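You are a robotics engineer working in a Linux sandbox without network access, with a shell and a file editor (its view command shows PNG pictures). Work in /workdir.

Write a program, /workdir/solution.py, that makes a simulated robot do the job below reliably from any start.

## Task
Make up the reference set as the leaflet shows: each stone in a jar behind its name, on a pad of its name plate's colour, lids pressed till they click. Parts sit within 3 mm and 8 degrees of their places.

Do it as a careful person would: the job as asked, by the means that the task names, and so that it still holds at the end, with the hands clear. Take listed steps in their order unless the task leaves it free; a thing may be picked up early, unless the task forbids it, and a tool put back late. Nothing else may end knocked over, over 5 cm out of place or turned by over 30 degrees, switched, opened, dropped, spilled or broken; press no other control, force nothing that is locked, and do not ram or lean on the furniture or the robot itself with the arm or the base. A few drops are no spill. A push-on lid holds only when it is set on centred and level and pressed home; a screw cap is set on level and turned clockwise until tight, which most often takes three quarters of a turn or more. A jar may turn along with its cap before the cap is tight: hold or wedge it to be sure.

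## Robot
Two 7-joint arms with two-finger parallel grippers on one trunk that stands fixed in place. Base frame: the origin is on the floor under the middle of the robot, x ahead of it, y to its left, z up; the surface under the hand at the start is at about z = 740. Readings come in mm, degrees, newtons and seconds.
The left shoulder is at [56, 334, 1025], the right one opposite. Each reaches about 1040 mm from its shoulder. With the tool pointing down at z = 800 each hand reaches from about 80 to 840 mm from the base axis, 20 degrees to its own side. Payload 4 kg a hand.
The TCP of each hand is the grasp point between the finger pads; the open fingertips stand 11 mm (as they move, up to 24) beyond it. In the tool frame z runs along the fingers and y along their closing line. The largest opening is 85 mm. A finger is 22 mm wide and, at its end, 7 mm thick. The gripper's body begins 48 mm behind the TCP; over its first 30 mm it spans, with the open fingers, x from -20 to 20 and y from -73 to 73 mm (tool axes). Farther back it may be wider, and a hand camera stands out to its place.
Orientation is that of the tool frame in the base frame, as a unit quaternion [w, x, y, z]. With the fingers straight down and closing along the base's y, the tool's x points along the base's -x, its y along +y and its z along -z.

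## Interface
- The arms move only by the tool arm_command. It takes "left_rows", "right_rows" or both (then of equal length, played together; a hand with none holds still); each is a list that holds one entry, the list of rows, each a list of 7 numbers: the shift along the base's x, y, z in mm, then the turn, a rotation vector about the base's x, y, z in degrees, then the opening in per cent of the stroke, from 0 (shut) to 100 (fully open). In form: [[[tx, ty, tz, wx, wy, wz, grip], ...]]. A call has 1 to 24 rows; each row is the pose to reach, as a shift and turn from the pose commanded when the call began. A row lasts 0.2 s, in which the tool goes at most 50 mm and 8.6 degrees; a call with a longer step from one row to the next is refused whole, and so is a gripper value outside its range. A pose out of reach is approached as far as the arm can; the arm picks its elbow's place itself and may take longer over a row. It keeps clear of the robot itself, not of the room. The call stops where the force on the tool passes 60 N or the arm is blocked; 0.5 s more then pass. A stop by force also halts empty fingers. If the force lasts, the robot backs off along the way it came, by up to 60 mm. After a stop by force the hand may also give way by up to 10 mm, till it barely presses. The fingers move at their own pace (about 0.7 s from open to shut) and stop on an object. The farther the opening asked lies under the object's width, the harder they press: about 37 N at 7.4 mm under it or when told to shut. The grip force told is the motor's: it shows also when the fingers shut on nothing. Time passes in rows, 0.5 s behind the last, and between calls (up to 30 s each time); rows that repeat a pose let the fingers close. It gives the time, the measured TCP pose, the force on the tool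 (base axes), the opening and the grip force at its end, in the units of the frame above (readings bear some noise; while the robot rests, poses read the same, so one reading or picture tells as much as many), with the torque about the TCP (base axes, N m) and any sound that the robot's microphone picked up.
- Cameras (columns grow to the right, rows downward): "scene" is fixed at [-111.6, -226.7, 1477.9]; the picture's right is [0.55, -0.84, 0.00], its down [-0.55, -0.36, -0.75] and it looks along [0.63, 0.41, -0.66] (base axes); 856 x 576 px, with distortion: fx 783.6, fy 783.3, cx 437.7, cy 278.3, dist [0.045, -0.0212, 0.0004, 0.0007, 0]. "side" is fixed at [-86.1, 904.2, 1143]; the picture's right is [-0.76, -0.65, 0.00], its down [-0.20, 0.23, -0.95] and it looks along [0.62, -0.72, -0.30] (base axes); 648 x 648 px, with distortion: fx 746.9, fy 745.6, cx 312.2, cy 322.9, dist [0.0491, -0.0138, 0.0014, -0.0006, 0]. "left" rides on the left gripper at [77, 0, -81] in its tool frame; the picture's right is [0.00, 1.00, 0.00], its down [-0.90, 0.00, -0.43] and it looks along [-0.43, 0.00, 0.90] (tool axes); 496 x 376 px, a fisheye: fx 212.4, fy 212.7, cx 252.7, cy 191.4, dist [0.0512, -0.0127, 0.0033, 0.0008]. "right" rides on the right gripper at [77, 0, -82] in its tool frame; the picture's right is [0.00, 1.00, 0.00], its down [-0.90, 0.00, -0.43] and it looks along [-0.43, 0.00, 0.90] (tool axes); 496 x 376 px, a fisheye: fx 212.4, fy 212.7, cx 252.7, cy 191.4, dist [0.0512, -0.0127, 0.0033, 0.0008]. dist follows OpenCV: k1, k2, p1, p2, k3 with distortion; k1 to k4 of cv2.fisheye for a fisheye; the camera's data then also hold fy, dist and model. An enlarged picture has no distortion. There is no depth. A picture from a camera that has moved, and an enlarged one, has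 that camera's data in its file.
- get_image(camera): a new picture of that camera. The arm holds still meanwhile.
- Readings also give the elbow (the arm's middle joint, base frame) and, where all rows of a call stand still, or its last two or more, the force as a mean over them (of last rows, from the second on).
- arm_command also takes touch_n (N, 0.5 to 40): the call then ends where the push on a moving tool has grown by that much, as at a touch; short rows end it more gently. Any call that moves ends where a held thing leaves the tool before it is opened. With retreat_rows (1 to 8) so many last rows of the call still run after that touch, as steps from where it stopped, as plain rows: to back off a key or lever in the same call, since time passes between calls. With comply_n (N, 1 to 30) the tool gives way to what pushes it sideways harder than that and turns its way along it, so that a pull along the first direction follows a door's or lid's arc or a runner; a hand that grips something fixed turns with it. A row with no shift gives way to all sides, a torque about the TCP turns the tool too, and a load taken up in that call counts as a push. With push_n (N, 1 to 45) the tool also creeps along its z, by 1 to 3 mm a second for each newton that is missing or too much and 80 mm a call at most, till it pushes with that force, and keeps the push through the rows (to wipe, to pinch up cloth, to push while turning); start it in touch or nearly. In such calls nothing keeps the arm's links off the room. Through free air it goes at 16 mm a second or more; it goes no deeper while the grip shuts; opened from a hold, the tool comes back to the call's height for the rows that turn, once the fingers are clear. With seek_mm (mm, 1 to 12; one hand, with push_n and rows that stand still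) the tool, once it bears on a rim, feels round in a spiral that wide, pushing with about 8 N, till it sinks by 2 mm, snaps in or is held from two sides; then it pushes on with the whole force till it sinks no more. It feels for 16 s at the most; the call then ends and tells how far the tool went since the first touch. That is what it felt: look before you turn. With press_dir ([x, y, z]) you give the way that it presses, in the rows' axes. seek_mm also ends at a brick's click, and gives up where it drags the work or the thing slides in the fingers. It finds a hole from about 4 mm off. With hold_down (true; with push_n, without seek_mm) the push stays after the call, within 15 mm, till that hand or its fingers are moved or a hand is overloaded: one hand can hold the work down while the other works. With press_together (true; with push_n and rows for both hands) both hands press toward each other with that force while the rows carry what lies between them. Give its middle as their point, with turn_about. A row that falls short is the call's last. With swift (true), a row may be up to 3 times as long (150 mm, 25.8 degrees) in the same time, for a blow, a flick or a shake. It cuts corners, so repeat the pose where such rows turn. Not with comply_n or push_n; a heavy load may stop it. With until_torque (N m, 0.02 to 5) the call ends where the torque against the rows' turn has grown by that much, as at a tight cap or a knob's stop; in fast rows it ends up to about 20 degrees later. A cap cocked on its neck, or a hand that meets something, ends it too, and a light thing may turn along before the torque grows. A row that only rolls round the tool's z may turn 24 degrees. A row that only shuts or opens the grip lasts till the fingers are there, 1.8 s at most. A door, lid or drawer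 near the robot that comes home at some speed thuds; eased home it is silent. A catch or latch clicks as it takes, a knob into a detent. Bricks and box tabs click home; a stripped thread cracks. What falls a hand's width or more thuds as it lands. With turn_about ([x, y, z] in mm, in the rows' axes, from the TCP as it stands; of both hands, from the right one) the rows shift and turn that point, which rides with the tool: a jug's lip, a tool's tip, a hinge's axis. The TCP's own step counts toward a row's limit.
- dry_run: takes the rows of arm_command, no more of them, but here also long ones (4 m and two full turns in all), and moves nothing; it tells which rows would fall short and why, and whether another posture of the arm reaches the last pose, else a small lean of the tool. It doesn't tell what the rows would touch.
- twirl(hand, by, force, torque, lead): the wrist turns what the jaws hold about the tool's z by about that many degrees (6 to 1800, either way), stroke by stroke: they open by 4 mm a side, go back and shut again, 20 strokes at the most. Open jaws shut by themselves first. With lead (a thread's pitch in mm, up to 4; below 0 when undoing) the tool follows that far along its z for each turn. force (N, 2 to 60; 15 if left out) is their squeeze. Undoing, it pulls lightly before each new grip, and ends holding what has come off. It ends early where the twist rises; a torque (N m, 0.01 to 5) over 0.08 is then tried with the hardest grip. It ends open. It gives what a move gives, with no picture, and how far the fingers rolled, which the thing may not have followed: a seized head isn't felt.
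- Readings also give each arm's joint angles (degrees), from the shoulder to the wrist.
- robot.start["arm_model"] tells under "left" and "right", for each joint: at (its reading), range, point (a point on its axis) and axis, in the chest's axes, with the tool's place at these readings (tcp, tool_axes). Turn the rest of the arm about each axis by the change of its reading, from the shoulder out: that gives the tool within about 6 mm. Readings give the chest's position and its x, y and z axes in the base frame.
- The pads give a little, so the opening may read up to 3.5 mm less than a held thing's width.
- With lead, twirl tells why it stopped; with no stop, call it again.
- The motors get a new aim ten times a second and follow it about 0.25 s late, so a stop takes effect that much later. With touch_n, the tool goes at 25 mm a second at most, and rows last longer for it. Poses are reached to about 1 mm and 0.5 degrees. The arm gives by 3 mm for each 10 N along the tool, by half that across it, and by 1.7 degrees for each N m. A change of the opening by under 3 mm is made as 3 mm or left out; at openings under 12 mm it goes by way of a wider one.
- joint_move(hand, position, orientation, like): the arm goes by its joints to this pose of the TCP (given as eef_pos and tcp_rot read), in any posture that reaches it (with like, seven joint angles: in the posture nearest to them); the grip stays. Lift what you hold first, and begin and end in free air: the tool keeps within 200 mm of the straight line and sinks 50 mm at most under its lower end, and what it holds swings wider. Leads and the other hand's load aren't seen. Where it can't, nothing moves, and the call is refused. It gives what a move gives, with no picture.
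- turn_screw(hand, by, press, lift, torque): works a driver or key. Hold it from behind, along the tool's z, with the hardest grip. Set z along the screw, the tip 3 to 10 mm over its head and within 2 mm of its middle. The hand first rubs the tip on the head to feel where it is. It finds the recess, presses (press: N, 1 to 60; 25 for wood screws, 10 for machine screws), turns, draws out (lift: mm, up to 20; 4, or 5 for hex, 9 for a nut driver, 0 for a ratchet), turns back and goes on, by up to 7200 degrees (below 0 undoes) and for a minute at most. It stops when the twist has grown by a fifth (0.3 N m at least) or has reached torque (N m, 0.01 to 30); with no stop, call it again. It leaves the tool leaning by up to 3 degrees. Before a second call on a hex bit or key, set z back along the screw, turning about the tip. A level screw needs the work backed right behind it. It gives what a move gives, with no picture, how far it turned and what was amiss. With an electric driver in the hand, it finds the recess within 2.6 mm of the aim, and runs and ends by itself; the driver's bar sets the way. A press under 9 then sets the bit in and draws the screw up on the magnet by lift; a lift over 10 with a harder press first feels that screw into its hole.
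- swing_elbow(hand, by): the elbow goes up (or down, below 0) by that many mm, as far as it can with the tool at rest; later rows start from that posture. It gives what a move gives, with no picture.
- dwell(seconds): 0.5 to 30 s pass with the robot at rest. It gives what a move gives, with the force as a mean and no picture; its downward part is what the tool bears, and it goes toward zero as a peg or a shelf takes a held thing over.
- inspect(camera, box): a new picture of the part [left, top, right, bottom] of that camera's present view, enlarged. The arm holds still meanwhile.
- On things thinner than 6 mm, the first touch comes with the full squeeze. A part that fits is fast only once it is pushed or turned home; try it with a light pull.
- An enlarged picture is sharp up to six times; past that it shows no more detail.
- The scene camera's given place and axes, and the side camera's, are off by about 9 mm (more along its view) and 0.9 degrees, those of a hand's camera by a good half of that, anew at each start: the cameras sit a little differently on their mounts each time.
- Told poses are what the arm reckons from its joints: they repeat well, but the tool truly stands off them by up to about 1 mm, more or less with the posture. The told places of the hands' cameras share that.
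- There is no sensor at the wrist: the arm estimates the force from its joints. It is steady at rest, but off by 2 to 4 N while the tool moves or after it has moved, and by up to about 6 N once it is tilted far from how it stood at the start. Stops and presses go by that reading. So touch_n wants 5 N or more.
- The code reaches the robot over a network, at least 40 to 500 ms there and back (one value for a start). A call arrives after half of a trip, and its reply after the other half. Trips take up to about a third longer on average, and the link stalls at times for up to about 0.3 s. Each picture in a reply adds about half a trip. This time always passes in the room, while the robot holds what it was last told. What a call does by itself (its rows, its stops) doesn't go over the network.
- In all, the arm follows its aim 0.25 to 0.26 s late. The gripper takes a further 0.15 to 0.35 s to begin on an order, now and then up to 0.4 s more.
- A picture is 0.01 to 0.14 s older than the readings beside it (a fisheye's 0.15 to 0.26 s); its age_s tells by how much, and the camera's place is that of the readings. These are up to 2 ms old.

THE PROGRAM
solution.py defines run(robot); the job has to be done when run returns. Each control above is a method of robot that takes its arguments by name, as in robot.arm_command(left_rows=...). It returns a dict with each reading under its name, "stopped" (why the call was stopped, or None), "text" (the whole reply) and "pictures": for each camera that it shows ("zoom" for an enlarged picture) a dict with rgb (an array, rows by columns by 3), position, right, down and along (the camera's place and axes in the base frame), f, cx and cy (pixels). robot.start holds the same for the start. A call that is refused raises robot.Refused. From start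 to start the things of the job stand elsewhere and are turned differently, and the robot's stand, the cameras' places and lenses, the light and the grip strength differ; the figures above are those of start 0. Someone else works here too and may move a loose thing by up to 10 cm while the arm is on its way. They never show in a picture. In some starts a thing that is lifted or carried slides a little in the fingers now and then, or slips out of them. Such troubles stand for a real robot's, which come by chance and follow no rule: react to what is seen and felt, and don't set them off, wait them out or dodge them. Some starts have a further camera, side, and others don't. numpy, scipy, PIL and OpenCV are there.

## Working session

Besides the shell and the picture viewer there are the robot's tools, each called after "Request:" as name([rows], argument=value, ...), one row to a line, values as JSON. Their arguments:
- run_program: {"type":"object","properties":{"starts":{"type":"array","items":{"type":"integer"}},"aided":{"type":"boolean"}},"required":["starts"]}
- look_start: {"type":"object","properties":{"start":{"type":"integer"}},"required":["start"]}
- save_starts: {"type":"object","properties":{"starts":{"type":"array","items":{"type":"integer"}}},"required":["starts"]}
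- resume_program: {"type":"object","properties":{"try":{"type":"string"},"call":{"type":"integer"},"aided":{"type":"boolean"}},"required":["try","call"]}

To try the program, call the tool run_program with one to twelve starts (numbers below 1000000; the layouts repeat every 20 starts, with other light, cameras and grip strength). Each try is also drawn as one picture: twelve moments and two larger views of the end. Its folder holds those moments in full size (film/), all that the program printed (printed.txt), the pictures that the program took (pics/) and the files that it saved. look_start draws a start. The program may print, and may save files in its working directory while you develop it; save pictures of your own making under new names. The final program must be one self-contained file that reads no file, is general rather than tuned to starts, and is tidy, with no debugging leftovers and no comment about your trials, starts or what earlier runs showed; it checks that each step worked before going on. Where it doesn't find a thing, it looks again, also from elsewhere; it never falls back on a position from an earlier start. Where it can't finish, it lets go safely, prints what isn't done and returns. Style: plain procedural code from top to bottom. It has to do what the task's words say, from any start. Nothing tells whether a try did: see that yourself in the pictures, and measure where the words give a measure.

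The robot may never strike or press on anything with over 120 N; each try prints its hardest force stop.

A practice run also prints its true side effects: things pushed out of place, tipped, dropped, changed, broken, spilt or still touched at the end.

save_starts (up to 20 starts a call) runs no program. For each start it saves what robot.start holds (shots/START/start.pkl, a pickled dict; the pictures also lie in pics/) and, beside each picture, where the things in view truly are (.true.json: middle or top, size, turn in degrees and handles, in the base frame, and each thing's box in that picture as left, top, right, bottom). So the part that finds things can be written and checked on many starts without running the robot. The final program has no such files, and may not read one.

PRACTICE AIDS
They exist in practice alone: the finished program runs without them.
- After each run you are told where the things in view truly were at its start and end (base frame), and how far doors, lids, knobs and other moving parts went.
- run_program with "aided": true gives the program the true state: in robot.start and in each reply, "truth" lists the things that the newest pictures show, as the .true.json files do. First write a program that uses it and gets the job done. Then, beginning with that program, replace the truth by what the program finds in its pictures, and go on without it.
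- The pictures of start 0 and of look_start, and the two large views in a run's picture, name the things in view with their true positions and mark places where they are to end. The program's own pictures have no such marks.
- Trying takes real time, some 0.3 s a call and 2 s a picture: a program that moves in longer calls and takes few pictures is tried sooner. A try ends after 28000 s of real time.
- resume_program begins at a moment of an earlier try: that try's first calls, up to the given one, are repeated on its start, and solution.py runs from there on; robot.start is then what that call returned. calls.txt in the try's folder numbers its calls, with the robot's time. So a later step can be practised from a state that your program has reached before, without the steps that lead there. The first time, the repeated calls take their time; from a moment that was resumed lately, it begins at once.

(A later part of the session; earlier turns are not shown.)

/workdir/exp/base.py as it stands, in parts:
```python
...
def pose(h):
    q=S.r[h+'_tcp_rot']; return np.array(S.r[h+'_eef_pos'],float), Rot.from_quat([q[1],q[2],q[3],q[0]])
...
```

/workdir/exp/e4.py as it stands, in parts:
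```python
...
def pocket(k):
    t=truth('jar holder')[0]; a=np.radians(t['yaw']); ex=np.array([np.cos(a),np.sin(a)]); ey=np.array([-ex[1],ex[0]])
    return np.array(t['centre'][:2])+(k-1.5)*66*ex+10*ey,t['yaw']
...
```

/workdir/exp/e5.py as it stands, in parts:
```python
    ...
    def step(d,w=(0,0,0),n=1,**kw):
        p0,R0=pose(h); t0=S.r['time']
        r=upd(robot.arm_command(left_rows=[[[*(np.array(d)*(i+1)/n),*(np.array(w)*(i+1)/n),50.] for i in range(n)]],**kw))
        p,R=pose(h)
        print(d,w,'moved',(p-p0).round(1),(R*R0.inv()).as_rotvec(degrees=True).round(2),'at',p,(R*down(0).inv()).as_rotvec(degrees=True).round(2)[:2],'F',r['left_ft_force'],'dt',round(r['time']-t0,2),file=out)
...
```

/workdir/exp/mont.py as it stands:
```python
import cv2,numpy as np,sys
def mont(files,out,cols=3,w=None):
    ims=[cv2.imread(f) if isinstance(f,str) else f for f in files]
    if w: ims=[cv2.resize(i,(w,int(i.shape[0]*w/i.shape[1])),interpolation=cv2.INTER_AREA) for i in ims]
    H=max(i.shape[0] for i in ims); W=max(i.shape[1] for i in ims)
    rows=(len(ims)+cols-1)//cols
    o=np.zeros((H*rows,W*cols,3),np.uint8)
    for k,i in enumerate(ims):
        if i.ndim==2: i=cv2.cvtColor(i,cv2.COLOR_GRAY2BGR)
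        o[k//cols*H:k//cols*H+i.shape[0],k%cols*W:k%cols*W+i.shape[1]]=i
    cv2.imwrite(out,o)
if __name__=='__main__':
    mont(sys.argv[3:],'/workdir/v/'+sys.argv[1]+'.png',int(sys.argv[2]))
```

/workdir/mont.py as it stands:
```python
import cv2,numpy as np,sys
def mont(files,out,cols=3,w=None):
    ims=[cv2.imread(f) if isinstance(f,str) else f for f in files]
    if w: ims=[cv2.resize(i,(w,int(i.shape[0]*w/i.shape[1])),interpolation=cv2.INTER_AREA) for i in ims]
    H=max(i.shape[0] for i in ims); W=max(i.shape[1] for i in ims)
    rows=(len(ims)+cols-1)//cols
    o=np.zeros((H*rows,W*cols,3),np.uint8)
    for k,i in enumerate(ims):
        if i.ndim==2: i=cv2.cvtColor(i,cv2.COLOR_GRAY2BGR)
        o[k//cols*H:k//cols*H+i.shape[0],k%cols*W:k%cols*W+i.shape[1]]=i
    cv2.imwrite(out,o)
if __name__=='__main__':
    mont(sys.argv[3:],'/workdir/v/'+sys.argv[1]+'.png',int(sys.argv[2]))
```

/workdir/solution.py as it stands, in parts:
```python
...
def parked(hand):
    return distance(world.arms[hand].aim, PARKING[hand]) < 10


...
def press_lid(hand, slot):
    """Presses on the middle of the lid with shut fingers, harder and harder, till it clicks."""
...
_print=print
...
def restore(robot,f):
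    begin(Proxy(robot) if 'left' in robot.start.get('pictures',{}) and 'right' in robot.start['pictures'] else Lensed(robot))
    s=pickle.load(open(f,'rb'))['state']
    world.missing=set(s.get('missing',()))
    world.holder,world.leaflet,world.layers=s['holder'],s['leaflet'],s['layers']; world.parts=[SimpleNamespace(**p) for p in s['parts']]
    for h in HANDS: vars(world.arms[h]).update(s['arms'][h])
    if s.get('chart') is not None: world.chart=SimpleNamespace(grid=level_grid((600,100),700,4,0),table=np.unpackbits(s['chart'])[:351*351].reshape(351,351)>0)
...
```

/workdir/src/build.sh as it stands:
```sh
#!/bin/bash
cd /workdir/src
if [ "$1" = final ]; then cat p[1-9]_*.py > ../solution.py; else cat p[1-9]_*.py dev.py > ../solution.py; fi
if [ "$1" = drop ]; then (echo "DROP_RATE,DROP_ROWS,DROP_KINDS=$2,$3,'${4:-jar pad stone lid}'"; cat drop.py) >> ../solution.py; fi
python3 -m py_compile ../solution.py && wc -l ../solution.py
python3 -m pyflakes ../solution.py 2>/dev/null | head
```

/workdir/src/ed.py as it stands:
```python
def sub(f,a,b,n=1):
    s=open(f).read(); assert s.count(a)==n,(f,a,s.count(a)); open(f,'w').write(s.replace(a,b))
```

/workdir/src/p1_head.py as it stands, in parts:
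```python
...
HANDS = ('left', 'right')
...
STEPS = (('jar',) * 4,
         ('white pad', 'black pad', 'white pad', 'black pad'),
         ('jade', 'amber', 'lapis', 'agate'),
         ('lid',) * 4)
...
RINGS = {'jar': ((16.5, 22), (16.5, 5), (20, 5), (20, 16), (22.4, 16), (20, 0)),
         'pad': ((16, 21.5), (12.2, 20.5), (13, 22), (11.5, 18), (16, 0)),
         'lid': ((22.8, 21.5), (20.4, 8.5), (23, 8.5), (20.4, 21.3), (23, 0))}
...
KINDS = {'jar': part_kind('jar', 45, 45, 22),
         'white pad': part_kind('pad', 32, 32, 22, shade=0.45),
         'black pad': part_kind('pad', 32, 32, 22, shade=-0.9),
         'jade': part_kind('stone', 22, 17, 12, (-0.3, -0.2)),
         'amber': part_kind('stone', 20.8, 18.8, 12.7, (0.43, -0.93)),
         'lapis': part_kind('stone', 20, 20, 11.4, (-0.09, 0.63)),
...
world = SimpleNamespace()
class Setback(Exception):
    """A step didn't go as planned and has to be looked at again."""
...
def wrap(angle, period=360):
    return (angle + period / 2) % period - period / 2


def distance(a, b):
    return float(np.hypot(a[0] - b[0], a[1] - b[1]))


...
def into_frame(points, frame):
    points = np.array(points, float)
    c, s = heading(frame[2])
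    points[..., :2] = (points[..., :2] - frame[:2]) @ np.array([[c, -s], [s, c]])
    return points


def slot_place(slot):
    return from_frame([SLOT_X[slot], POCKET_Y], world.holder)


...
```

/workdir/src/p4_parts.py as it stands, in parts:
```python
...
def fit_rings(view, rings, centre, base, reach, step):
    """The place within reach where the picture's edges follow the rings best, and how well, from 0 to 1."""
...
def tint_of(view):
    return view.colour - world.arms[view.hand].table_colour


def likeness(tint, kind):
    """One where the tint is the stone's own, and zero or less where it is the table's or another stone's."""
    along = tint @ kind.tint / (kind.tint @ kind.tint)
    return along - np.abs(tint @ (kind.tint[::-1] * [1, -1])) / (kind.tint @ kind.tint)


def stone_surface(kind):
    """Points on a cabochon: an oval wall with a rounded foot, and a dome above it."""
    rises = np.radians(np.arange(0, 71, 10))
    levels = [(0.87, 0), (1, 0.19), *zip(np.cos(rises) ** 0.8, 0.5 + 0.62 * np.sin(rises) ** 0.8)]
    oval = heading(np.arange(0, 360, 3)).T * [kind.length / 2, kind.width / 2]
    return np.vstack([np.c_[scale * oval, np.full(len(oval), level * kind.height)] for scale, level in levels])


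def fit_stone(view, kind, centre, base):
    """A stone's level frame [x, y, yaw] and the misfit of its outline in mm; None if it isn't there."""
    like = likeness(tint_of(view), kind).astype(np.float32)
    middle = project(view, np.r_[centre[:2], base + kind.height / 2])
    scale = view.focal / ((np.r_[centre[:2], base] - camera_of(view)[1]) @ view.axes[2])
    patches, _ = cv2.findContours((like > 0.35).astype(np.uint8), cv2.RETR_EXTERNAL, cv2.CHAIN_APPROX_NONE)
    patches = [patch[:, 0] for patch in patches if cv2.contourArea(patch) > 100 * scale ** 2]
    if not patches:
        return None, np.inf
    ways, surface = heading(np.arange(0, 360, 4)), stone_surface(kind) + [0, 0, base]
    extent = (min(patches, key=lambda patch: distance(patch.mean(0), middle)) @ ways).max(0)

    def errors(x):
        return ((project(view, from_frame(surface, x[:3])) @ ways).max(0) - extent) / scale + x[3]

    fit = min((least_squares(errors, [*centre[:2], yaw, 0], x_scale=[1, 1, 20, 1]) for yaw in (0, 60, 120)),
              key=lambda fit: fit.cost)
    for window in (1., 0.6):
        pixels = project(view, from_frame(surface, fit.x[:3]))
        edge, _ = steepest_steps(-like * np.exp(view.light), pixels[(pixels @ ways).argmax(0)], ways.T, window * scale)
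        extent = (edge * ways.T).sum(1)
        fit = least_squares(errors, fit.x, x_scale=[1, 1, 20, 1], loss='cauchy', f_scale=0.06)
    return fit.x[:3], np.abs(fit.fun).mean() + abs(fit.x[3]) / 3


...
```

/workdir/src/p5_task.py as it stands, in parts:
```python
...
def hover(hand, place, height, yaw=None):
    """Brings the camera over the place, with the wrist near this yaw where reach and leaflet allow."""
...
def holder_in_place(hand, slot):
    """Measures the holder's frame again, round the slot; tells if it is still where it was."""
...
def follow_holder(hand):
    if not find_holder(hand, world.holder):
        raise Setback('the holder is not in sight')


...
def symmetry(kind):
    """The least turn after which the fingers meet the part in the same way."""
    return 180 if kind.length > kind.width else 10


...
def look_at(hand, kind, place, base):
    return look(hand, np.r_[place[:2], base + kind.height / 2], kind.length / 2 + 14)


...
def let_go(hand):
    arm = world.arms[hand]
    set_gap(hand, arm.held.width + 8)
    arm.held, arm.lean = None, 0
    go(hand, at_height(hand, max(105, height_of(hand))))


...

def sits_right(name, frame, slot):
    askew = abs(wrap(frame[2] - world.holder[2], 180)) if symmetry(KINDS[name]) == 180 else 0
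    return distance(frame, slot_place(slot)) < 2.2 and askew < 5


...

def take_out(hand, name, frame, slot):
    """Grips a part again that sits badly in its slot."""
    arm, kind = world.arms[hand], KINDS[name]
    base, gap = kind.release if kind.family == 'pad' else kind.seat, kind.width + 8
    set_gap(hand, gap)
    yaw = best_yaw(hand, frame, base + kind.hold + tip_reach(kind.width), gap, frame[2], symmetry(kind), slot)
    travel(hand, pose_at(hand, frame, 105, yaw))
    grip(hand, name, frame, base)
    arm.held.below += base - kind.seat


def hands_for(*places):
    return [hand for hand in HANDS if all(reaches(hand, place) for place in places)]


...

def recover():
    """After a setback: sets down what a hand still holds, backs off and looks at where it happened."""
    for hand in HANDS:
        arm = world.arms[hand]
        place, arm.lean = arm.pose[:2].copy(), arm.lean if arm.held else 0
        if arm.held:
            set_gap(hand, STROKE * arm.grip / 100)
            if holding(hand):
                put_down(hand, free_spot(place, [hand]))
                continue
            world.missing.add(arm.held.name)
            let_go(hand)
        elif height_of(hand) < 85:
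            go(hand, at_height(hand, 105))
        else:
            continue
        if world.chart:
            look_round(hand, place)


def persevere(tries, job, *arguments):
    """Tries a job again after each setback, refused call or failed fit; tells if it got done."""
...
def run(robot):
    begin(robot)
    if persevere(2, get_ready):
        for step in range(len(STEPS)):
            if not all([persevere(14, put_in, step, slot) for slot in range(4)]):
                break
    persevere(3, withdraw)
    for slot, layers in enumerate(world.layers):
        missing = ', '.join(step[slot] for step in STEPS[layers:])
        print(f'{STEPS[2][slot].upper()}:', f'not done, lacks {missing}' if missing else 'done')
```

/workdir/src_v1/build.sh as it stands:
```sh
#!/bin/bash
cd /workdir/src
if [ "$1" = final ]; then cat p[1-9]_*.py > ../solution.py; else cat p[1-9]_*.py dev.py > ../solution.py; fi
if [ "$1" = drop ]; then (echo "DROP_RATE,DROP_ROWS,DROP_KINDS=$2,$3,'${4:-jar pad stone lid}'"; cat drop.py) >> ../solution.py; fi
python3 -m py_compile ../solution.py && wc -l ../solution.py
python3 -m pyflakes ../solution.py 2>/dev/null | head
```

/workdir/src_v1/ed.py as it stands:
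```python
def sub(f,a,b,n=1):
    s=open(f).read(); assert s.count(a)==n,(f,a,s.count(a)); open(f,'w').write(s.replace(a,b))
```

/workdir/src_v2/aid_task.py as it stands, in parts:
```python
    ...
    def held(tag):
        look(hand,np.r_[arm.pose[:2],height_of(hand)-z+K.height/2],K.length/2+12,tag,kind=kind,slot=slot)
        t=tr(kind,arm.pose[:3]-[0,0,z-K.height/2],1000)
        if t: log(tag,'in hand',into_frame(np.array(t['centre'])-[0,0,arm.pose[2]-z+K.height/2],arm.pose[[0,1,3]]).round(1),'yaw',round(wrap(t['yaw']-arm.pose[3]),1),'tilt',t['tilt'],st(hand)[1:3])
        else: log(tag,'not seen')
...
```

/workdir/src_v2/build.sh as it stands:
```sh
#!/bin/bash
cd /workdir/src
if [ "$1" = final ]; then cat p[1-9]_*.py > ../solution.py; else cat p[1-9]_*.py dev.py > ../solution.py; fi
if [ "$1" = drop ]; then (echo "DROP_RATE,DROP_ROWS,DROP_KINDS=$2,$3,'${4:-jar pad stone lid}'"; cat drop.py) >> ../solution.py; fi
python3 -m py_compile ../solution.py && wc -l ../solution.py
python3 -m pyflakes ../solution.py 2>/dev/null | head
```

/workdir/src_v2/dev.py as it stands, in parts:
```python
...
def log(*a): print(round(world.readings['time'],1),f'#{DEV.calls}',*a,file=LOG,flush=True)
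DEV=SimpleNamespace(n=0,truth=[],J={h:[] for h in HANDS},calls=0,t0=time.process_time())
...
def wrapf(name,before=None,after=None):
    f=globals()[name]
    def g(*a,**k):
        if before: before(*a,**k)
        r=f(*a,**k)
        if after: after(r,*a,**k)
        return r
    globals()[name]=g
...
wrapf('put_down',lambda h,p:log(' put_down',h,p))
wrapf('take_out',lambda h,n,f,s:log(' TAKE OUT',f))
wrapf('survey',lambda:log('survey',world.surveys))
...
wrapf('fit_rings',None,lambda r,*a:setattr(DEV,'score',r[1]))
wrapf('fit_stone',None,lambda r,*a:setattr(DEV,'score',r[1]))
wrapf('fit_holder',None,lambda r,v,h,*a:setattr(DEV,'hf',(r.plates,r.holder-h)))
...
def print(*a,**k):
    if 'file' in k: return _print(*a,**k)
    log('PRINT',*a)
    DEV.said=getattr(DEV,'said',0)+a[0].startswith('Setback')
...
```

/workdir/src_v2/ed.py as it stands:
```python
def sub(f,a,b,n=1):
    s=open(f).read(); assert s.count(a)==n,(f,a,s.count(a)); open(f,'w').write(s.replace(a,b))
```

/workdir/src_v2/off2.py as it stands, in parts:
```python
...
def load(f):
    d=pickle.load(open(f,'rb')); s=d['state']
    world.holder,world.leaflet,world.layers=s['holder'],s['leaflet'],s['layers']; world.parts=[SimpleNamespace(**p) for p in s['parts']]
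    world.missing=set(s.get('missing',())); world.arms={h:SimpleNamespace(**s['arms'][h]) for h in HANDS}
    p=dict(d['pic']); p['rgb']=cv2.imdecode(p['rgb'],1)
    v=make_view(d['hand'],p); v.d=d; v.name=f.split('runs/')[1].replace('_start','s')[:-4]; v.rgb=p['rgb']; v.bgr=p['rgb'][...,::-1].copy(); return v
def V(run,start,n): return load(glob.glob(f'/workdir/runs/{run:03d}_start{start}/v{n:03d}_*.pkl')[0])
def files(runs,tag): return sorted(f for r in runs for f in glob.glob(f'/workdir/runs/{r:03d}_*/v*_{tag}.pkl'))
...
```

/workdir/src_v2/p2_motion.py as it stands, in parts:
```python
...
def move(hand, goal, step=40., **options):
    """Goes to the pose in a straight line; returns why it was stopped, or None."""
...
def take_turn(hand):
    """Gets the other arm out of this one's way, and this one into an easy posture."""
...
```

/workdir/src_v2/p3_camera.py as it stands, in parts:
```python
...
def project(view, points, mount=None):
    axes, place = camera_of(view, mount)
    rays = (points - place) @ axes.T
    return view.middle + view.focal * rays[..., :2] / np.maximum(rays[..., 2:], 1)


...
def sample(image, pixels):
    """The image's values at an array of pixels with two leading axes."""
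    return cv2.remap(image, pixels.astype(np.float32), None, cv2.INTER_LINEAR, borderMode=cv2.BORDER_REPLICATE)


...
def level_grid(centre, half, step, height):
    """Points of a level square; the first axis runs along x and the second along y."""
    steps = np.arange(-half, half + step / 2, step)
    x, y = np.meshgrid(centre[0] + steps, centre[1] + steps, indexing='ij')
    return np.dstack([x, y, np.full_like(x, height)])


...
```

View /workdir/v/a.png

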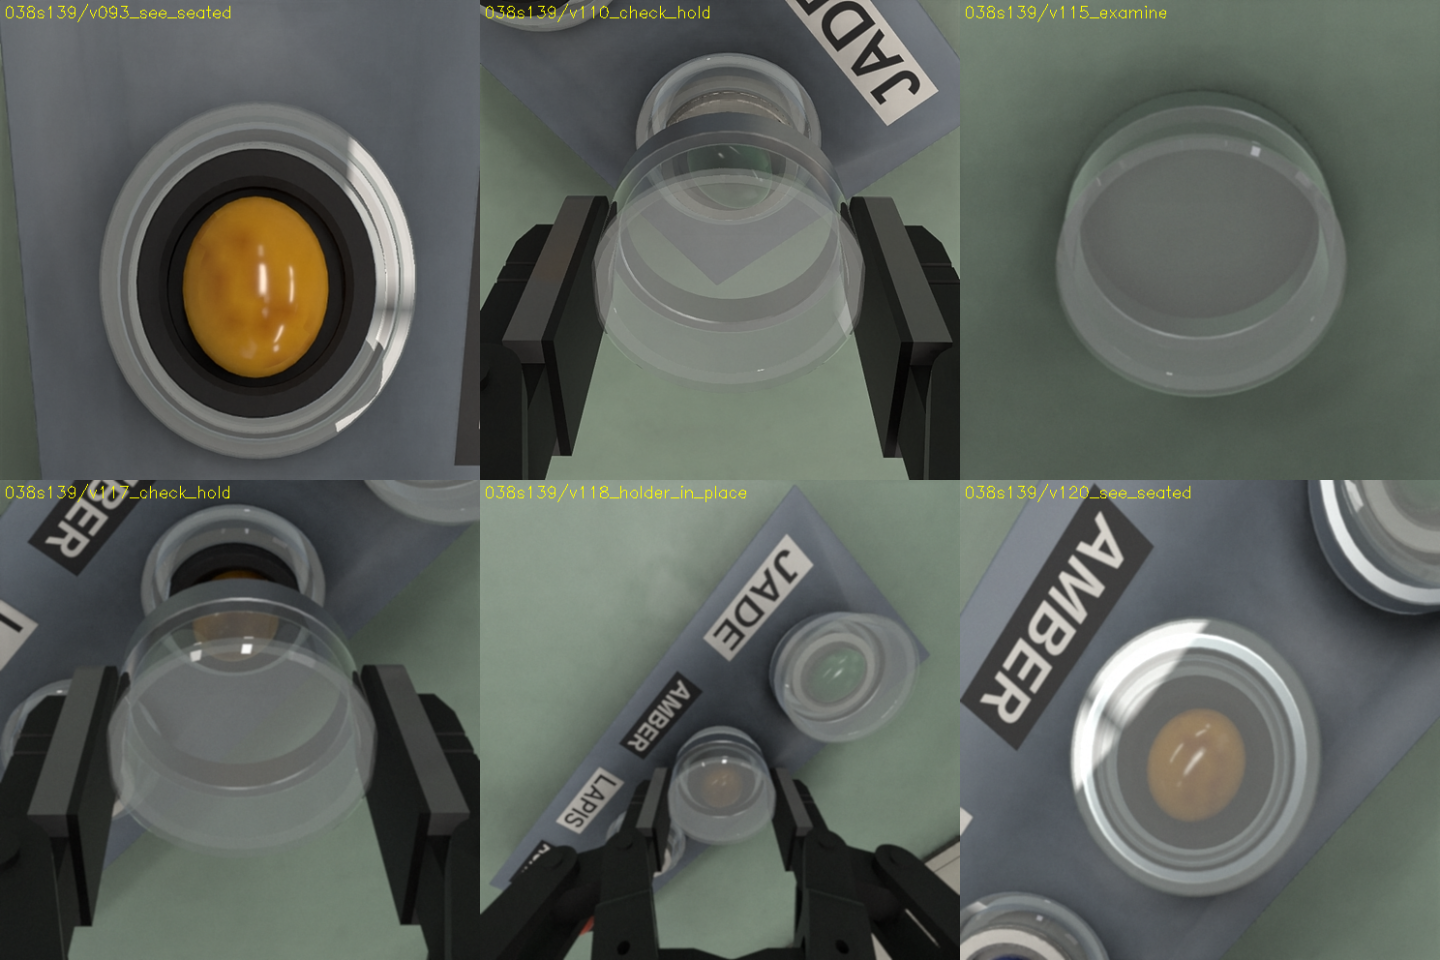

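```bash
cd /workdir/src; cat > t31.py <<'E'
exec(open('off2.py').read())
import re
for f in files([38],'see_seated'):
    d=pickle.load(open(f,'rb'))
    if abs(d['centre'][2]-44)>0.1 or d['radius']<35: continue
    v=load(f); slot=int(np.argmin([distance(slot_place(s),d['centre']) for s in range(4)]))
    k=KINDS[STEPS[2][slot]]
    if slot==2: continue
    like=likeness(tint_of(v),k)
    g=level_grid(slot_place(slot),5,1,k.seat+8)
    lv=np.median(sample(like.astype(np.float32),project(v,g)))
    fr,e=fit_stone(v,k,slot_place(slot),k.seat)
    print(v.name[3:13],STEPS[2][slot],f'level {lv:.2f}',None if fr is None else ((fr[:2]-slot_place(slot)).round(1),round(wrap(fr[2]-world.holder[2],180),1)),round(e,2))
v=V(38,139,117); print(v.pose)
for f in files([38],'check_hold'):
    v=load(f); a=world.arms[v.hand]; k=KINDS[a.held.name]; base=v.pose[2]-a.table-a.held.below; tool=v.pose[[0,1,3]]
    c,s=fit_rings(v,RINGS[k.family],tool,base,9,0.3)
    o=into_frame(c,tool)-a.held.offset
    if s<0.27 or np.abs(o).max()>0.9: print(v.name,a.held.name,round(s,2),o)
E
python3 t31.py
```

```text
s120/v111_ jade level 0.10 None inf
s120/v118_ amber level -0.01 None inf
s120/v132_ agate level 0.17 None inf
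s121/v137_ jade level 0.13 None inf
s121/v146_ amber level -0.02 None inf
s121/v164_ agate level 0.18 None inf
s123/v110_ jade level 0.12 None inf
s123/v117_ amber level 0.01 None inf
s123/v137_ agate level 0.24 None inf
s132/v113_ jade level -0.03 None inf
s132/v120_ amber level -0.04 None inf
s132/v134_ agate level 0.21 None inf
s133/v113_ jade level 0.04 None inf
s133/v120_ amber level -0.00 None inf
s133/v134_ agate level 0.22 None inf
s134/v111_ jade level -0.01 None inf
s134/v118_ amber level -0.00 None inf
s134/v132_ agate level 0.24 None inf
s135/v118_ jade level -0.00 None inf
s135/v125_ amber level -0.02 None inf
s135/v139_ agate level 0.17 None inf
s136/v111_ jade level 0.03 None inf
s136/v118_ amber level -0.03 None inf
s136/v132_ agate level 0.23 None inf
s137/v114_ jade level 0.15 None inf
s137/v121_ amber level 0.02 None inf
s137/v135_ agate level 0.21 None inf
s138/v110_ jade level -0.00 None inf
s138/v117_ amber level -0.02 None inf
s138/v131_ agate level 0.17 None inf
s139/v113_ jade level 0.09 None inf
s139/v120_ amber level -0.00 None inf
s139/v134_ agate level 0.25 None inf
s143/v113_ jade level 0.12 None inf
s143/v120_ amber level 0.04 None inf
s143/v140_ agate level 0.24 None inf
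[519.4  173.8  836.6  -48.41   0.26   0.01]
038s121/v045_check_hold jar 0.23 [ 0.03 -0.07]
038s132/v043_check_hold jar 0.26 [-0.45  0.16]
038s133/v050_check_hold jar 0.24 [-0.35  0.16]
038s134/v051_check_hold jar 0.27 [-0.15  0.13]
038s135/v057_check_hold jar 0.32 [1.02 0.25]
038s136/v043_check_hold jar 0.25 [-0.08  0.16]
038s137/v029_check_hold jar 0.27 [0.45 0.22]
038s137/v036_check_hold jar 0.27 [0.18 0.17]
038s139/v053_check_hold jar 0.27 [0.12 0.16]
038s139/v117_check_hold lid 0.18 [-1.75  0.06]
038s143/v029_check_hold jar 0.24 [-0.47  0.2 ]
038s143/v036_check_hold jar 0.26 [-0.3   0.24]
038s143/v043_check_hold jar 0.23 [-0.13  0.04]
038s143/v127_check_hold lid 0.22 [-0.26  0.12]
```

```bash
cd /workdir/src; grep -l SEEK ../runs/0[23]*/log.txt | while read f; do echo "$f: $(grep -E '==|SEEK' $f | grep -B1 SEEK | sed 's/^[0-9.]* #[0-9]* *//; s/the [a-z]* tool went since the first touch//' | tr '\n' ' ' | cut -c1-200)"; done; cat > t31.py <<'E'
exec(open('off2.py').read())
def veiled(view,kind,slot):
    place=slot_place(slot)
    grid=level_grid(place,16,0.5,kind.seat+4)
    away=np.linalg.norm(grid[...,:2]-place,axis=2); tint=sample(view.colour,project(view,grid))
    pad,stone=np.median(tint[np.abs(away-14)<1],0),np.median(tint[away<5],0)
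    return ((view.colour-pad)@(stone-pad)/((stone-pad)@(stone-pad))).astype(np.float32),stone-pad
_l=likeness; ims=[]
for f in files([38],'see_seated'):
    d=pickle.load(open(f,'rb'))
    if abs(d['centre'][2]-44)>0.1 or d['radius']<35: continue
    v=load(f); slot=int(np.argmin([distance(slot_place(s),d['centre']) for s in range(4)]))
    k=KINDS[STEPS[2][slot]]
    if slot==2: continue
    like,c=veiled(v,k,slot)
    likeness=lambda t,k: like*0.7
    fr,e=fit_stone(v,k,slot_place(slot),k.seat)
    print(v.name[3:13],STEPS[2][slot],c,None if fr is None else ((fr[:2]-slot_place(slot)).round(1).tolist(),round(float(wrap(fr[2]-world.holder[2],180)),1)),round(e,2))
E
python3 t31.py | sort -k2,2
```

```text
../runs/024_start44/log.txt: == jar 0 SEEK [': [3.7, -0.6, 0.0]'] SEEK [': [3.9, 0.0, 0.0]'] SEEK [': [3.6, -0.7, 0.0]'] == jar 0 SEEK [': [-0.1, -3.1, 0.1]'] SEEK [': [-0.1, -3.4, 0.0]'] SEEK [': [3.3, -0.2, 0.0]'] == jar 0 SEEK
../runs/030_start64/log.txt: == lid 1 SEEK [': [-1.8, 2.5, 0.7]'] 
../runs/032_start73/log.txt: == jar 1 SEEK [': [-2.5, 1.7, -7.7]'] 
../runs/033_start78/log.txt: == agate 3 SEEK [': [0.0, -3.0, 0.7]'] SEEK [': [1.1, 1.3, -0.1]'] SEEK [': [0.9, 0.7, -0.5]'] 
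../runs/033_start83/log.txt: == jar 3 SEEK [': [-4.8, -3.4, -4.7]'] 
../runs/038_start139/log.txt: == lid 1 SEEK [': [-0.9, -2.0, -2.3]'] 
s120/v132_ agate [ 0.17 -0.03] ([0.2, 0.3], 0.3) 0.06
s121/v164_ agate [ 0.17 -0.03] ([0.4, 0.3], 0.5) 0.09
s123/v137_ agate [ 0.22 -0.03] ([1.4, 0.2], 0.0) 0.05
s132/v134_ agate [ 0.19 -0.03] ([-0.5, 1.4], 3.4) 0.14
s133/v134_ agate [ 0.2  -0.03] ([-0.5, 0.3], 0.4) 0.05
s134/v132_ agate [ 0.2  -0.04] ([0.1, 0.5], -0.5) 0.11
s135/v139_ agate [ 0.15 -0.02] ([0.3, 0.0], 0.3) 0.09
s136/v132_ agate [ 0.21 -0.04] ([1.3, 0.9], -0.2) 0.06
s137/v135_ agate [ 0.18 -0.03] ([-0.3, -0.2], -0.2) 0.08
s138/v131_ agate [ 0.17 -0.02] ([-0.3, -0.6], 0.2) 0.06
s139/v134_ agate [ 0.22 -0.04] ([1.2, -0.7], 0.6) 0.06
s143/v140_ agate [ 0.2  -0.03] ([-0.1, 0.3], 0.1) 0.04
s120/v118_ amber [ 0.13 -0.15] ([0.6, 1.6], -0.2) 0.07
s121/v146_ amber [ 0.13 -0.14] ([-0.6, 0.0], -1.8) 0.07
s123/v117_ amber [ 0.14 -0.16] ([-0.3, 0.6], -1.9) 0.03
s132/v120_ amber [ 0.11 -0.11] ([0.3, 1.3], -1.1) 0.05
s133/v120_ amber [ 0.13 -0.14] ([0.1, 1.2], 1.0) 0.03
s134/v118_ amber [ 0.11 -0.13] ([-1.0, 0.9], -2.5) 0.07
s135/v125_ amber [ 0.1  -0.12] ([0.0, 0.2], 0.4) 0.09
s136/v118_ amber [ 0.12 -0.13] ([-1.0, -0.9], 0.7) 0.04
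s137/v121_ amber [ 0.14 -0.17] ([0.7, 0.0], -0.3) 0.05
s138/v117_ amber [ 0.11 -0.13] ([-0.0, 0.3], -0.7) 0.03
s139/v120_ amber [ 0.15 -0.16] ([0.4, -0.7], 7.6) 0.04
s143/v120_ amber [ 0.13 -0.17] ([0.7, 0.4], 0.2) 0.04
s120/v111_ jade [-0.12 -0.08] ([0.4, -0.5], -0.1) 0.08
s121/v137_ jade [-0.13 -0.08] ([0.5, -0.6], 0.7) 0.13
s123/v110_ jade [-0.12 -0.07] ([0.2, 0.6], -0.5) 0.06
s132/v113_ jade [-0.09 -0.05] ([-0.9, -0.1], -0.6) 0.11
s133/v113_ jade [-0.1  -0.07] ([-0.2, 0.8], -0.2) 0.09
s134/v111_ jade [-0.07 -0.06] ([-0.6, -0.0], 0.2) 0.14
s135/v118_ jade [-0.09 -0.06] ([-0.1, 0.3], 0.4) 0.11
s136/v111_ jade [-0.1  -0.07] ([0.5, 0.0], 0.5) 0.07
s137/v114_ jade [-0.13 -0.09] ([0.6, -0.4], 0.5) 0.13
s138/v110_ jade [-0.1  -0.05] ([-0.4, 0.3], 0.5) 0.1
s139/v113_ jade [-0.12 -0.07] ([-0.2, 0.1], 0.2) 0.08
s143/v113_ jade [-0.11 -0.08] ([0.2, 0.2], -0.4) 0.09
```

```bash
cd /workdir/src; python3 - <<'E'
from ed import sub
sub('p4_parts.py','''def stone_surface(kind):''','''def likeness_under_lid(view, centre, base):
    """A lid pales the stone. So its tint is taken from its own middle, against that of the pad round it."""
    grid = level_grid(centre, 16, 0.5, base + 4)
    away, colour = np.linalg.norm(grid[..., :2] - centre, axis=2), sample(view.colour, project(view, grid))
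    pad = np.median(colour[np.abs(away - 14) < 1], 0)
    tint = np.median(colour[away < 5], 0) - pad
    return 0.7 * (view.colour - pad) @ tint / max(tint @ tint, 0.002)


def stone_surface(kind):''')
sub('p4_parts.py','''def fit_stone(view, kind, centre, base):''','''def fit_stone(view, kind, centre, base, under_lid=False):''')
sub('p4_parts.py','''    like = likeness(tint_of(view), kind).astype(np.float32)
''','''    like = (likeness_under_lid(view, centre, base) if under_lid else likeness(tint_of(view), kind)).astype(np.float32)
''')
sub('p5_task.py','''def sits_right(name, frame, slot):
    askew = abs(wrap(frame[2] - world.holder[2], 180)) if symmetry(KINDS[name]) == 180 else 0
    return distance(frame, slot_place(slot)) < 2.2 and askew < 5
''','''def askew(kind, frame):
    """How far an oval stone's length is turned from the holder's."""
    return wrap(frame[2] - world.holder[2], 180) if symmetry(kind) == 180 else 0


def sits_right(name, frame, slot):
    return distance(frame, slot_place(slot)) < 2.2 and abs(askew(KINDS[name], frame)) < 5
''')
sub('p5_task.py','''def recover():''','''def confirm(slot):
    """Looks at the stone through its lid. If it has gone askew, the shut jar is turned in its pocket."""
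    name, hand = STEPS[2][slot], min(hands_for(slot_place(slot)) or HANDS, key=parked)
    arm, kind = world.arms[hand], KINDS[name]
    take_turn(hand)
    for turn in (0, 90, 0, 90):
        hover(hand, slot_place(slot), 105, arm.aim[3] + turn)
        if not holder_in_place(hand, slot):
            follow_holder(hand)
            continue
        place = slot_place(slot)
        frame, error = fit_stone(look_at(hand, kind, place, kind.seat), kind, place, kind.seat, under_lid=True)
        if error > 0.2 or distance(frame, place) > 3:
            continue
        if abs(askew(kind, frame)) < 5:
            return
        grip_in_slot(hand, 'lid', np.r_[place, 0], slot)
        move(hand, arm.aim - [0, 0, 0, askew(kind, frame), 0, 0])
        let_go(hand)
    raise Setback(f'the {name} does not show straight and centred under its lid')


def recover():''')
sub('p5_task.py','''def take_out(hand, name, frame, slot):
    """Grips a part again that sits badly in its slot."""''','''def grip_in_slot(hand, name, frame, slot):
    """Grips a part again that sits badly in its slot."""''')
sub('p5_task.py','''        take_out(hand, name, frame, slot)''','''        grip_in_slot(hand, name, frame, slot)''')
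sub('p5_task.py','''    persevere(3, withdraw)
    for slot, layers in enumerate(world.layers):
        missing = ', '.join(step[slot] for step in STEPS[layers:])
        print(f'{STEPS[2][slot].upper()}:', f'not done, lacks {missing}' if missing else 'done')
''','''    done = [world.layers[slot] == len(STEPS) and persevere(2, confirm, slot) for slot in range(4)]
    persevere(3, withdraw)
    for slot, layers in enumerate(world.layers):
        lacking = ', '.join(step[slot] for step in STEPS[layers:]) or 'a stone that is seen to sit right'
        print(f'{STEPS[2][slot].upper()}:', 'done' if done[slot] else f'not done, lacks {lacking}')
''')
sub('dev.py',"wrapf('take_out'","wrapf('grip_in_slot'")
sub('dev.py',"wrapf('fit_stone',None,lambda r,*a:setattr(DEV,'score',r[1]))","wrapf('fit_stone',None,lambda r,*a,**k:(setattr(DEV,'score',r[1]),k and log(f'   UNDER v{DEV.n}',r[0] if r[0] is None else (r[0][:2]-a[2],round(askew(a[1],r[0]),1)),round(r[1],2))))")
E
grep -n take_out *.py; cat flip.py; grep -n "" ../runs/038_start139/calls.txt | sed -n '470,478p' | cut -c1-150
cat > t31.py <<'E'
exec(open('off2.py').read())
R={}
for f in files([30,32,33,38],'see_seated'):
    d=pickle.load(open(f,'rb'))
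    if abs(d['centre'][2]-44)>0.1 or d['radius']<35: continue
    v=load(f); slot=int(np.argmin([distance(slot_place(s),d['centre']) for s in range(4)]))
    k=KINDS[STEPS[2][slot]]
    fr,e=fit_stone(v,k,slot_place(slot),k.seat,True)
    if fr is None or e>0.15 or distance(fr,slot_place(slot))>2.2 or abs(askew(k,fr))>3: print(v.name,STEPS[2][slot],None if fr is None else ((fr[:2]-slot_place(slot)).round(1).tolist(),round(float(askew(k,fr)),1)),round(e,2))
    R.setdefault(slot,[]).append(e)
for s in R: print(s,len(R[s]),np.percentile(R[s],[50,90]))
E
python3 t31.py
```

```text
def run(robot):
    restore(robot,PKL)
    for name,N in (('jar',7),('white pad',7),('lid',7)):
        world.missing.add(name); seq=[]; last=np.array([500,300])
        for k in range(N):
            try:
                recover()
                part=min((p for p in world.parts if p.name==name),key=lambda p:distance(p.place,last),default=None) or choose_part(name,0)
                hand=nearest_hand(part.place)
                sight(hand,part)
                q=quarters_off(hand,part,name); t=tr(name,part.place,30)
                seq.append(f"{t and t[2]}/q{q}")
                grab(hand,part,0,KINDS[name].hold); last=turning_spot(hand); turn_over(hand,q or (2,1)[k%4==2])
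            except Setback as e: seq.append(str(e)[:22])
        _print(name,*seq,sep=' > ')
470:470 641.3 s arm_command
471:471 642.8 s arm_command
472:472 642.9 s inspect
473:473 643.1 s inspect
474:474 645.0 s arm_command
475:475 646.4 s arm_command
476:476 647.6 s arm_command
477:477 649.8 s arm_command
478:478 651.2 s arm_command
030s63/v238_see_seated jade ([-0.3, 1.9], 39.4) 0.51
030s63/v240_see_seated jade ([-0.4, 2.3], 45.2) 0.49
030s63/v255_see_seated jade ([0.9, -0.8], 19.3) 0.32
030s63/v257_see_seated jade ([1.2, -0.9], 14.0) 0.24
030s63/v283_see_seated amber ([-0.1, -2.5], 0.3) 0.04
030s63/v285_see_seated amber ([0.2, -2.6], 0.7) 0.05
030s63/v334_see_seated lapis ([-0.2, 3.1], 0.0) 0.38
030s64/v160_see_seated amber ([-2.4, 6.1], 29.4) 0.39
030s64/v162_see_seated amber ([-2.6, 6.1], 25.9) 0.55
030s64/v177_see_seated amber ([0.9, -0.2], 42.1) 0.38
030s64/v179_see_seated amber ([0.8, -0.5], 46.5) 0.43
030s64/v185_see_seated amber ([0.8, -0.4], 47.2) 0.42
030s64/v187_see_seated amber ([1.4, -0.3], 42.2) 0.43
030s64/v199_see_seated amber ([1.6, -0.0], 47.5) 0.25
030s64/v215_see_seated lapis ([-1.0, -8.9], 0.0) 0.35
032s67/v194_see_seated lapis ([3.4, 5.5], 0.0) 0.33
032s68/v479_see_seated lapis ([7.3, 1.0], 0.0) 0.4
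032s68/v488_see_seated agate ([1.1, 1.9], 0.5) 0.04
032s70/v163_see_seated amber ([1.0, -0.1], 3.6) 0.05
032s71/v458_see_seated lapis ([-1.1, 9.5], 0.0) 0.4
032s72/v171_see_seated jade ([0.6, 0.1], -0.7) 0.17
032s72/v189_see_seated lapis ([-10.9, -4.1], 0.0) 0.31
033s75/v194_see_seated lapis ([5.1, 3.7], 0.0) 0.35
033s76/v225_see_seated lapis ([-6.9, -8.8], 0.0) 0.31
033s78/v162_see_seated lapis ([9.2, 3.9], 0.0) 0.4
038s120/v125_see_seated lapis ([-7.9, 7.5], 0.0) 0.33
038s121/v155_see_seated lapis ([3.7, 8.4], 0.0) 0.39
038s123/v127_see_seated lapis ([-0.6, 3.7], 0.0) 0.49
038s132/v127_see_seated lapis ([-8.9, 0.2], 0.0) 0.35
038s132/v134_see_seated agate ([-0.5, 1.4], 3.4) 0.14
038s136/v125_see_seated lapis ([-8.0, -7.3], 0.0) 0.32
038s138/v124_see_seated lapis ([8.6, 2.3], 0.0) 0.3
038s139/v120_see_seated amber ([0.4, -0.7], 7.6) 0.04
038s143/v130_see_seated lapis ([-0.1, 3.0], 0.0) 0.3
0 27 [0.09 0.27]
1 32 [0.05 0.42]
2 30 [0.3 0.4]
3 28 [0.06 0.1 ]
```

```bash
cd /workdir/src; cat > t30.py <<'E'
exec(open('off2.py').read())
L=[V(*x) for x in [(38,120,125),(38,121,155),(38,123,127),(38,132,127)]]
ims=[v.bgr for v in L]
for x in [(38,120,125),(38,121,155),(38,123,127),(38,132,127)]:
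    v=V(*x); ims.append(np.clip(likeness_under_lid(v,slot_place(2),37.5)*180+60,0,255).astype(np.uint8))
mont(ims,'/workdir/v/a.png',4,330)
E
python3 t30.py
```

```text
(no output)
```

View /workdir/v/a.png

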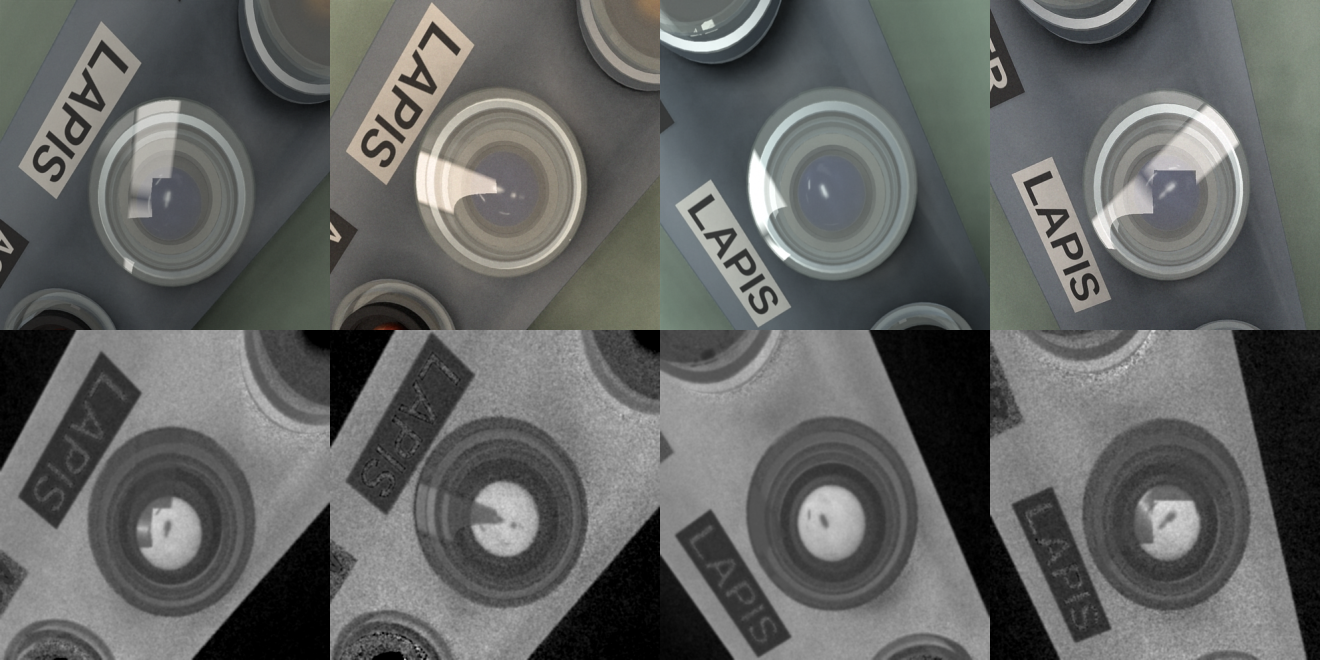

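```bash
cd /workdir/src; python3 - <<'E'
from ed import sub
sub('p4_parts.py','''    return 0.7 * (view.colour - pad) @ tint / max(tint @ tint, 0.002)
''','''    inside = np.zeros(view.light.shape, np.uint8)
    cv2.fillConvexPoly(inside, cv2.convexHull(project(view, grid[away < 16]).astype(np.int32)), 1)
    return 0.7 * inside * ((view.colour - pad) @ tint) / max(tint @ tint, 0.002)
''')
E
python3 t31.py | grep -v 030s6[34]
```

```text
032s68/v488_see_seated agate ([1.1, 1.9], 0.5) 0.04
032s70/v163_see_seated amber ([1.0, -0.1], 3.6) 0.05
032s72/v171_see_seated jade ([0.6, 0.1], -0.7) 0.17
038s132/v134_see_seated agate ([-0.5, 1.4], 3.4) 0.14
038s139/v120_see_seated amber ([0.4, -0.7], 7.6) 0.04
0 27 [0.09 0.24]
1 32 [0.05 0.38]
2 30 [0.06 0.11]
3 28 [0.06 0.1 ]
```

```bash
cd /workdir/src; ./build.sh; cat >> ../solution.py <<'E'
def run(robot):
    restore(robot,'/workdir/runs/038_start139/v134_see_seated.pkl')
    hand=[h for h in HANDS if not parked(h)][0]
    world.clicked=False
    _print(press_lid(hand,3)); world.layers=[4]*4
    _print([persevere(2,confirm,s) for s in range(4)])
    persevere(3,withdraw)
E
```

```text
1670 ../solution.py
```

Request:
resume_program(try="038_start139", call=473)

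```text
start 139: the program ran to its end; ended at 700 s after 41 calls; force stops 0; side effects: none; picture: runs/039_start139/film.png
truly, at the start (base frame, mm): jar holder middle [510.0, 141.0, 752.0], turned -88.0 degrees; gem jar middle [481.0, 334.0, 751.0], turned -100.0 degrees; jar pad middle [626.0, 172.0, 751.0], turned -107.0 degrees; jade stone middle [418.0, -58.0, 746.0], turned -113.0 degrees; gem jar middle [378.0, 382.0, 751.0], turned -53.0 degrees; jar pad middle [627.0, 257.0, 751.0], turned -106.0 degrees; amber stone middle [585.0, -88.0, 746.0], turned -95.0 degrees; gem jar middle [621.0, 329.0, 751.0], turned -84.0 degrees; jar pad middle [640.0, 54.0, 751.0], turned -9.0 degrees; lapis stone middle [549.0, -39.0, 745.0], turned -7.0 degrees; gem jar middle [556.0, 401.0, 751.0], turned -96.0 degrees; jar pad middle [628.0, 109.0, 751.0], turned -80.0 degrees; agate stone middle [496.0, -127.0, 746.0], turned -58.0 degrees; jar lid middle [381.0, -148.0, 752.0], turned -60.0 degrees; jar lid middle [471.0, -198.0, 752.0], turned -143.0 degrees; jar lid middle [649.0, -178.0, 752.0], turned -107.0 degrees
truly, at the end (base frame, mm): jar holder middle [510.0, 141.0, 752.0], turned -88.0 degrees; gem jar middle [518.0, 240.0, 767.0], turned -98.0 degrees; jar pad middle [517.0, 240.0, 771.0], turned -115.0 degrees; jade stone middle [517.0, 240.0, 784.0], turned -88.0 degrees; gem jar middle [524.0, 42.0, 767.0], turned -51.0 degrees; jar pad middle [523.0, 42.0, 771.0], turned -115.0 degrees; amber stone middle [519.0, 174.0, 784.0], turned -88.0 degrees; gem jar middle [519.0, 174.0, 767.0], turned -72.0 degrees; jar pad middle [521.0, 109.0, 771.0], turned -68.0 degrees; lapis stone middle [521.0, 108.0, 783.0], turned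 -108.0 degrees; gem jar middle [521.0, 108.0, 767.0], turned -94.0 degrees; jar pad middle [519.0, 174.0, 771.0], turned -100.0 degrees; agate stone middle [524.0, 41.0, 784.0], turned -88.0 degrees; jar lid middle [521.0, 108.0, 784.0], turned -58.0 degrees; jar lid middle [524.0, 42.0, 784.0], turned -141.0 degrees; jar lid middle [519.0, 174.0, 784.0], turned -133.0 degrees
True
[True, True, True, True]
```

```bash
cd /workdir; cut -c1-160 runs/039_start139/log.txt
```

```text
652.7 #5    lower short 3.3 h80.0 gap 0.0/30.1 F[0.0, -0.1, 9.8]
652.7 #6    ['heard: snap']
656.7 #8  pressed True
667.1 #13    holder v1 True 2 [ 0.15 -0.6   0.11]
667.1 #14    UNDER v2 (array([-0.13,  0.22]), np.float64(0.0)) 0.05
669.0 #16    holder v3 True 3 [-0.28 -0.47  0.  ]
669.0 #17    UNDER v4 (array([ 0.07, -0.1 ]), np.float64(7.4)) 0.04
669.0 #17  TAKE OUT [519.67 173.38   0.  ]
676.6 #21    lower short -0.2 h60.6 gap 53.9/0.1 F[0.0, -1.5, 0.9]
679.4 #23  grip h60.8 gap 45.8/31.4 F[-0.1, -1.6, 1.0] [-0.35  0.  ]
687.0 #28    holder v5 True 3 [-0.16  0.22 -0.06]
687.0 #29    UNDER v6 (array([-0.35, -0.51]), np.float64(-0.5)) 0.04
688.8 #31    holder v7 True 3 [-0.16 -0.15  0.03]
688.8 #32    UNDER v8 (array([-0.59, -0.22]), 0) 0.04
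690.7 #34    holder v9 True 2 [-0.   -0.25  0.01]
690.7 #35    UNDER v10 (array([ 0.25, -0.51]), np.float64(0.1)) 0.02
696.6 #38 joint move left [-33.2, 20.7, -3.8, 83.9, 1.6, 75.3, 164.3] None
```

View /workdir/runs/039_start139/film.png

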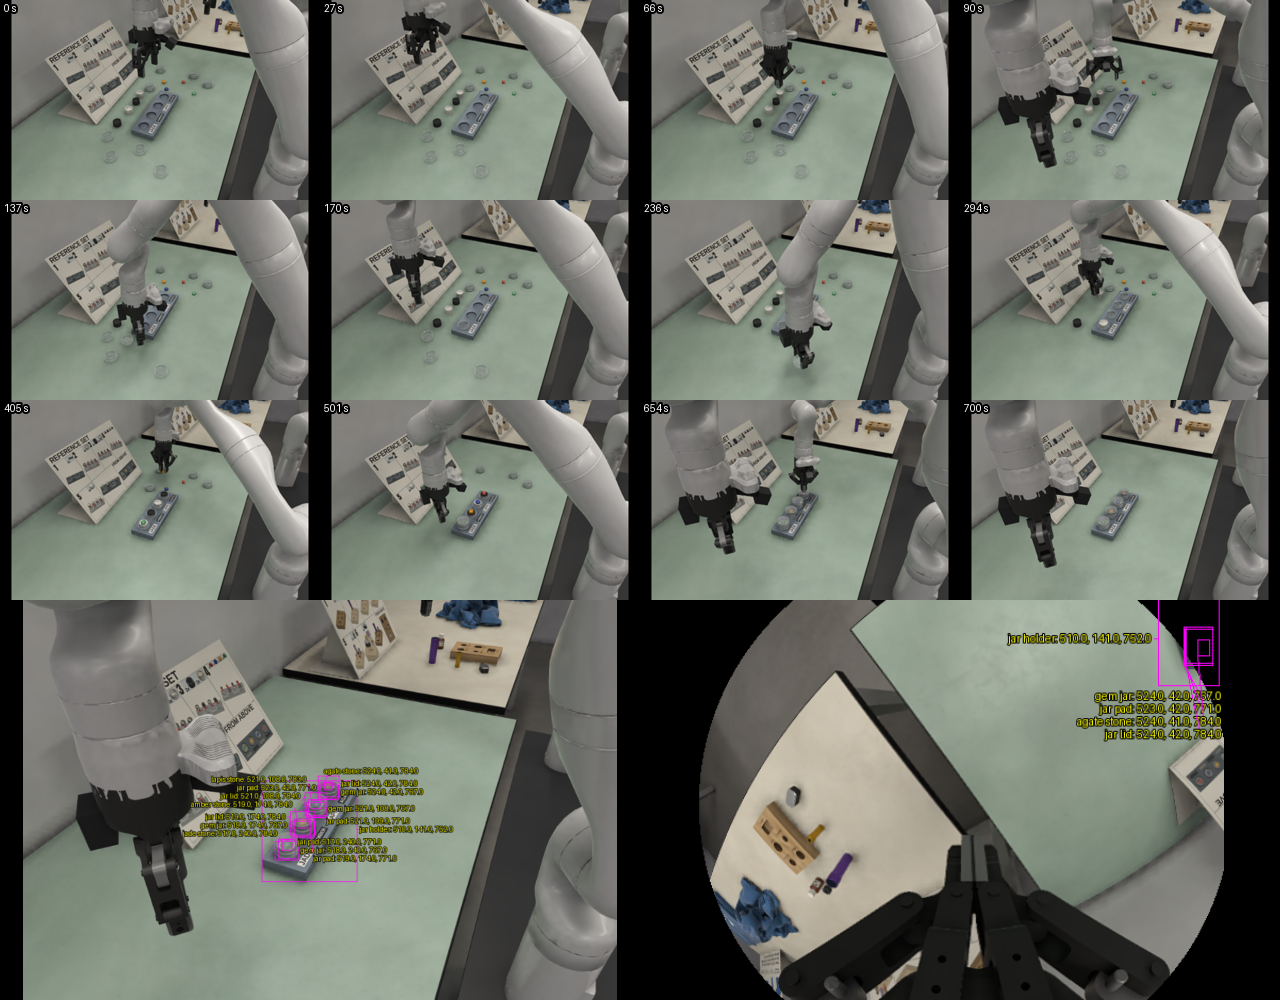

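```bash
cd /workdir/src; awk 'length>120{print FILENAME": "FNR": "length}' p[1-5]_*.py; ./build.sh final; cp ../solution.py ../final_v2.py; rm -rf /workdir/src_v2; cp -r /workdir/src /workdir/src_v2; grep -n -i -E "truth|open\(|pickle|debug|trial|start [0-9]|import " ../solution.py; ls ../runs/038_start139 | grep -v pkl; head -c 600 ../runs/038_start139/printed.txt
```

```text
1566 ../solution.py
6:from functools import lru_cache
7:from itertools import product
8:from types import SimpleNamespace
10:import cv2
11:import numpy as np
12:from scipy.optimize import least_squares
13:from scipy.spatial.transform import Rotation
calls.txt
film
film.png
log.txt
pics
printed.txt
solution.py
[4, 4, 4, 4] setbacks 1
```

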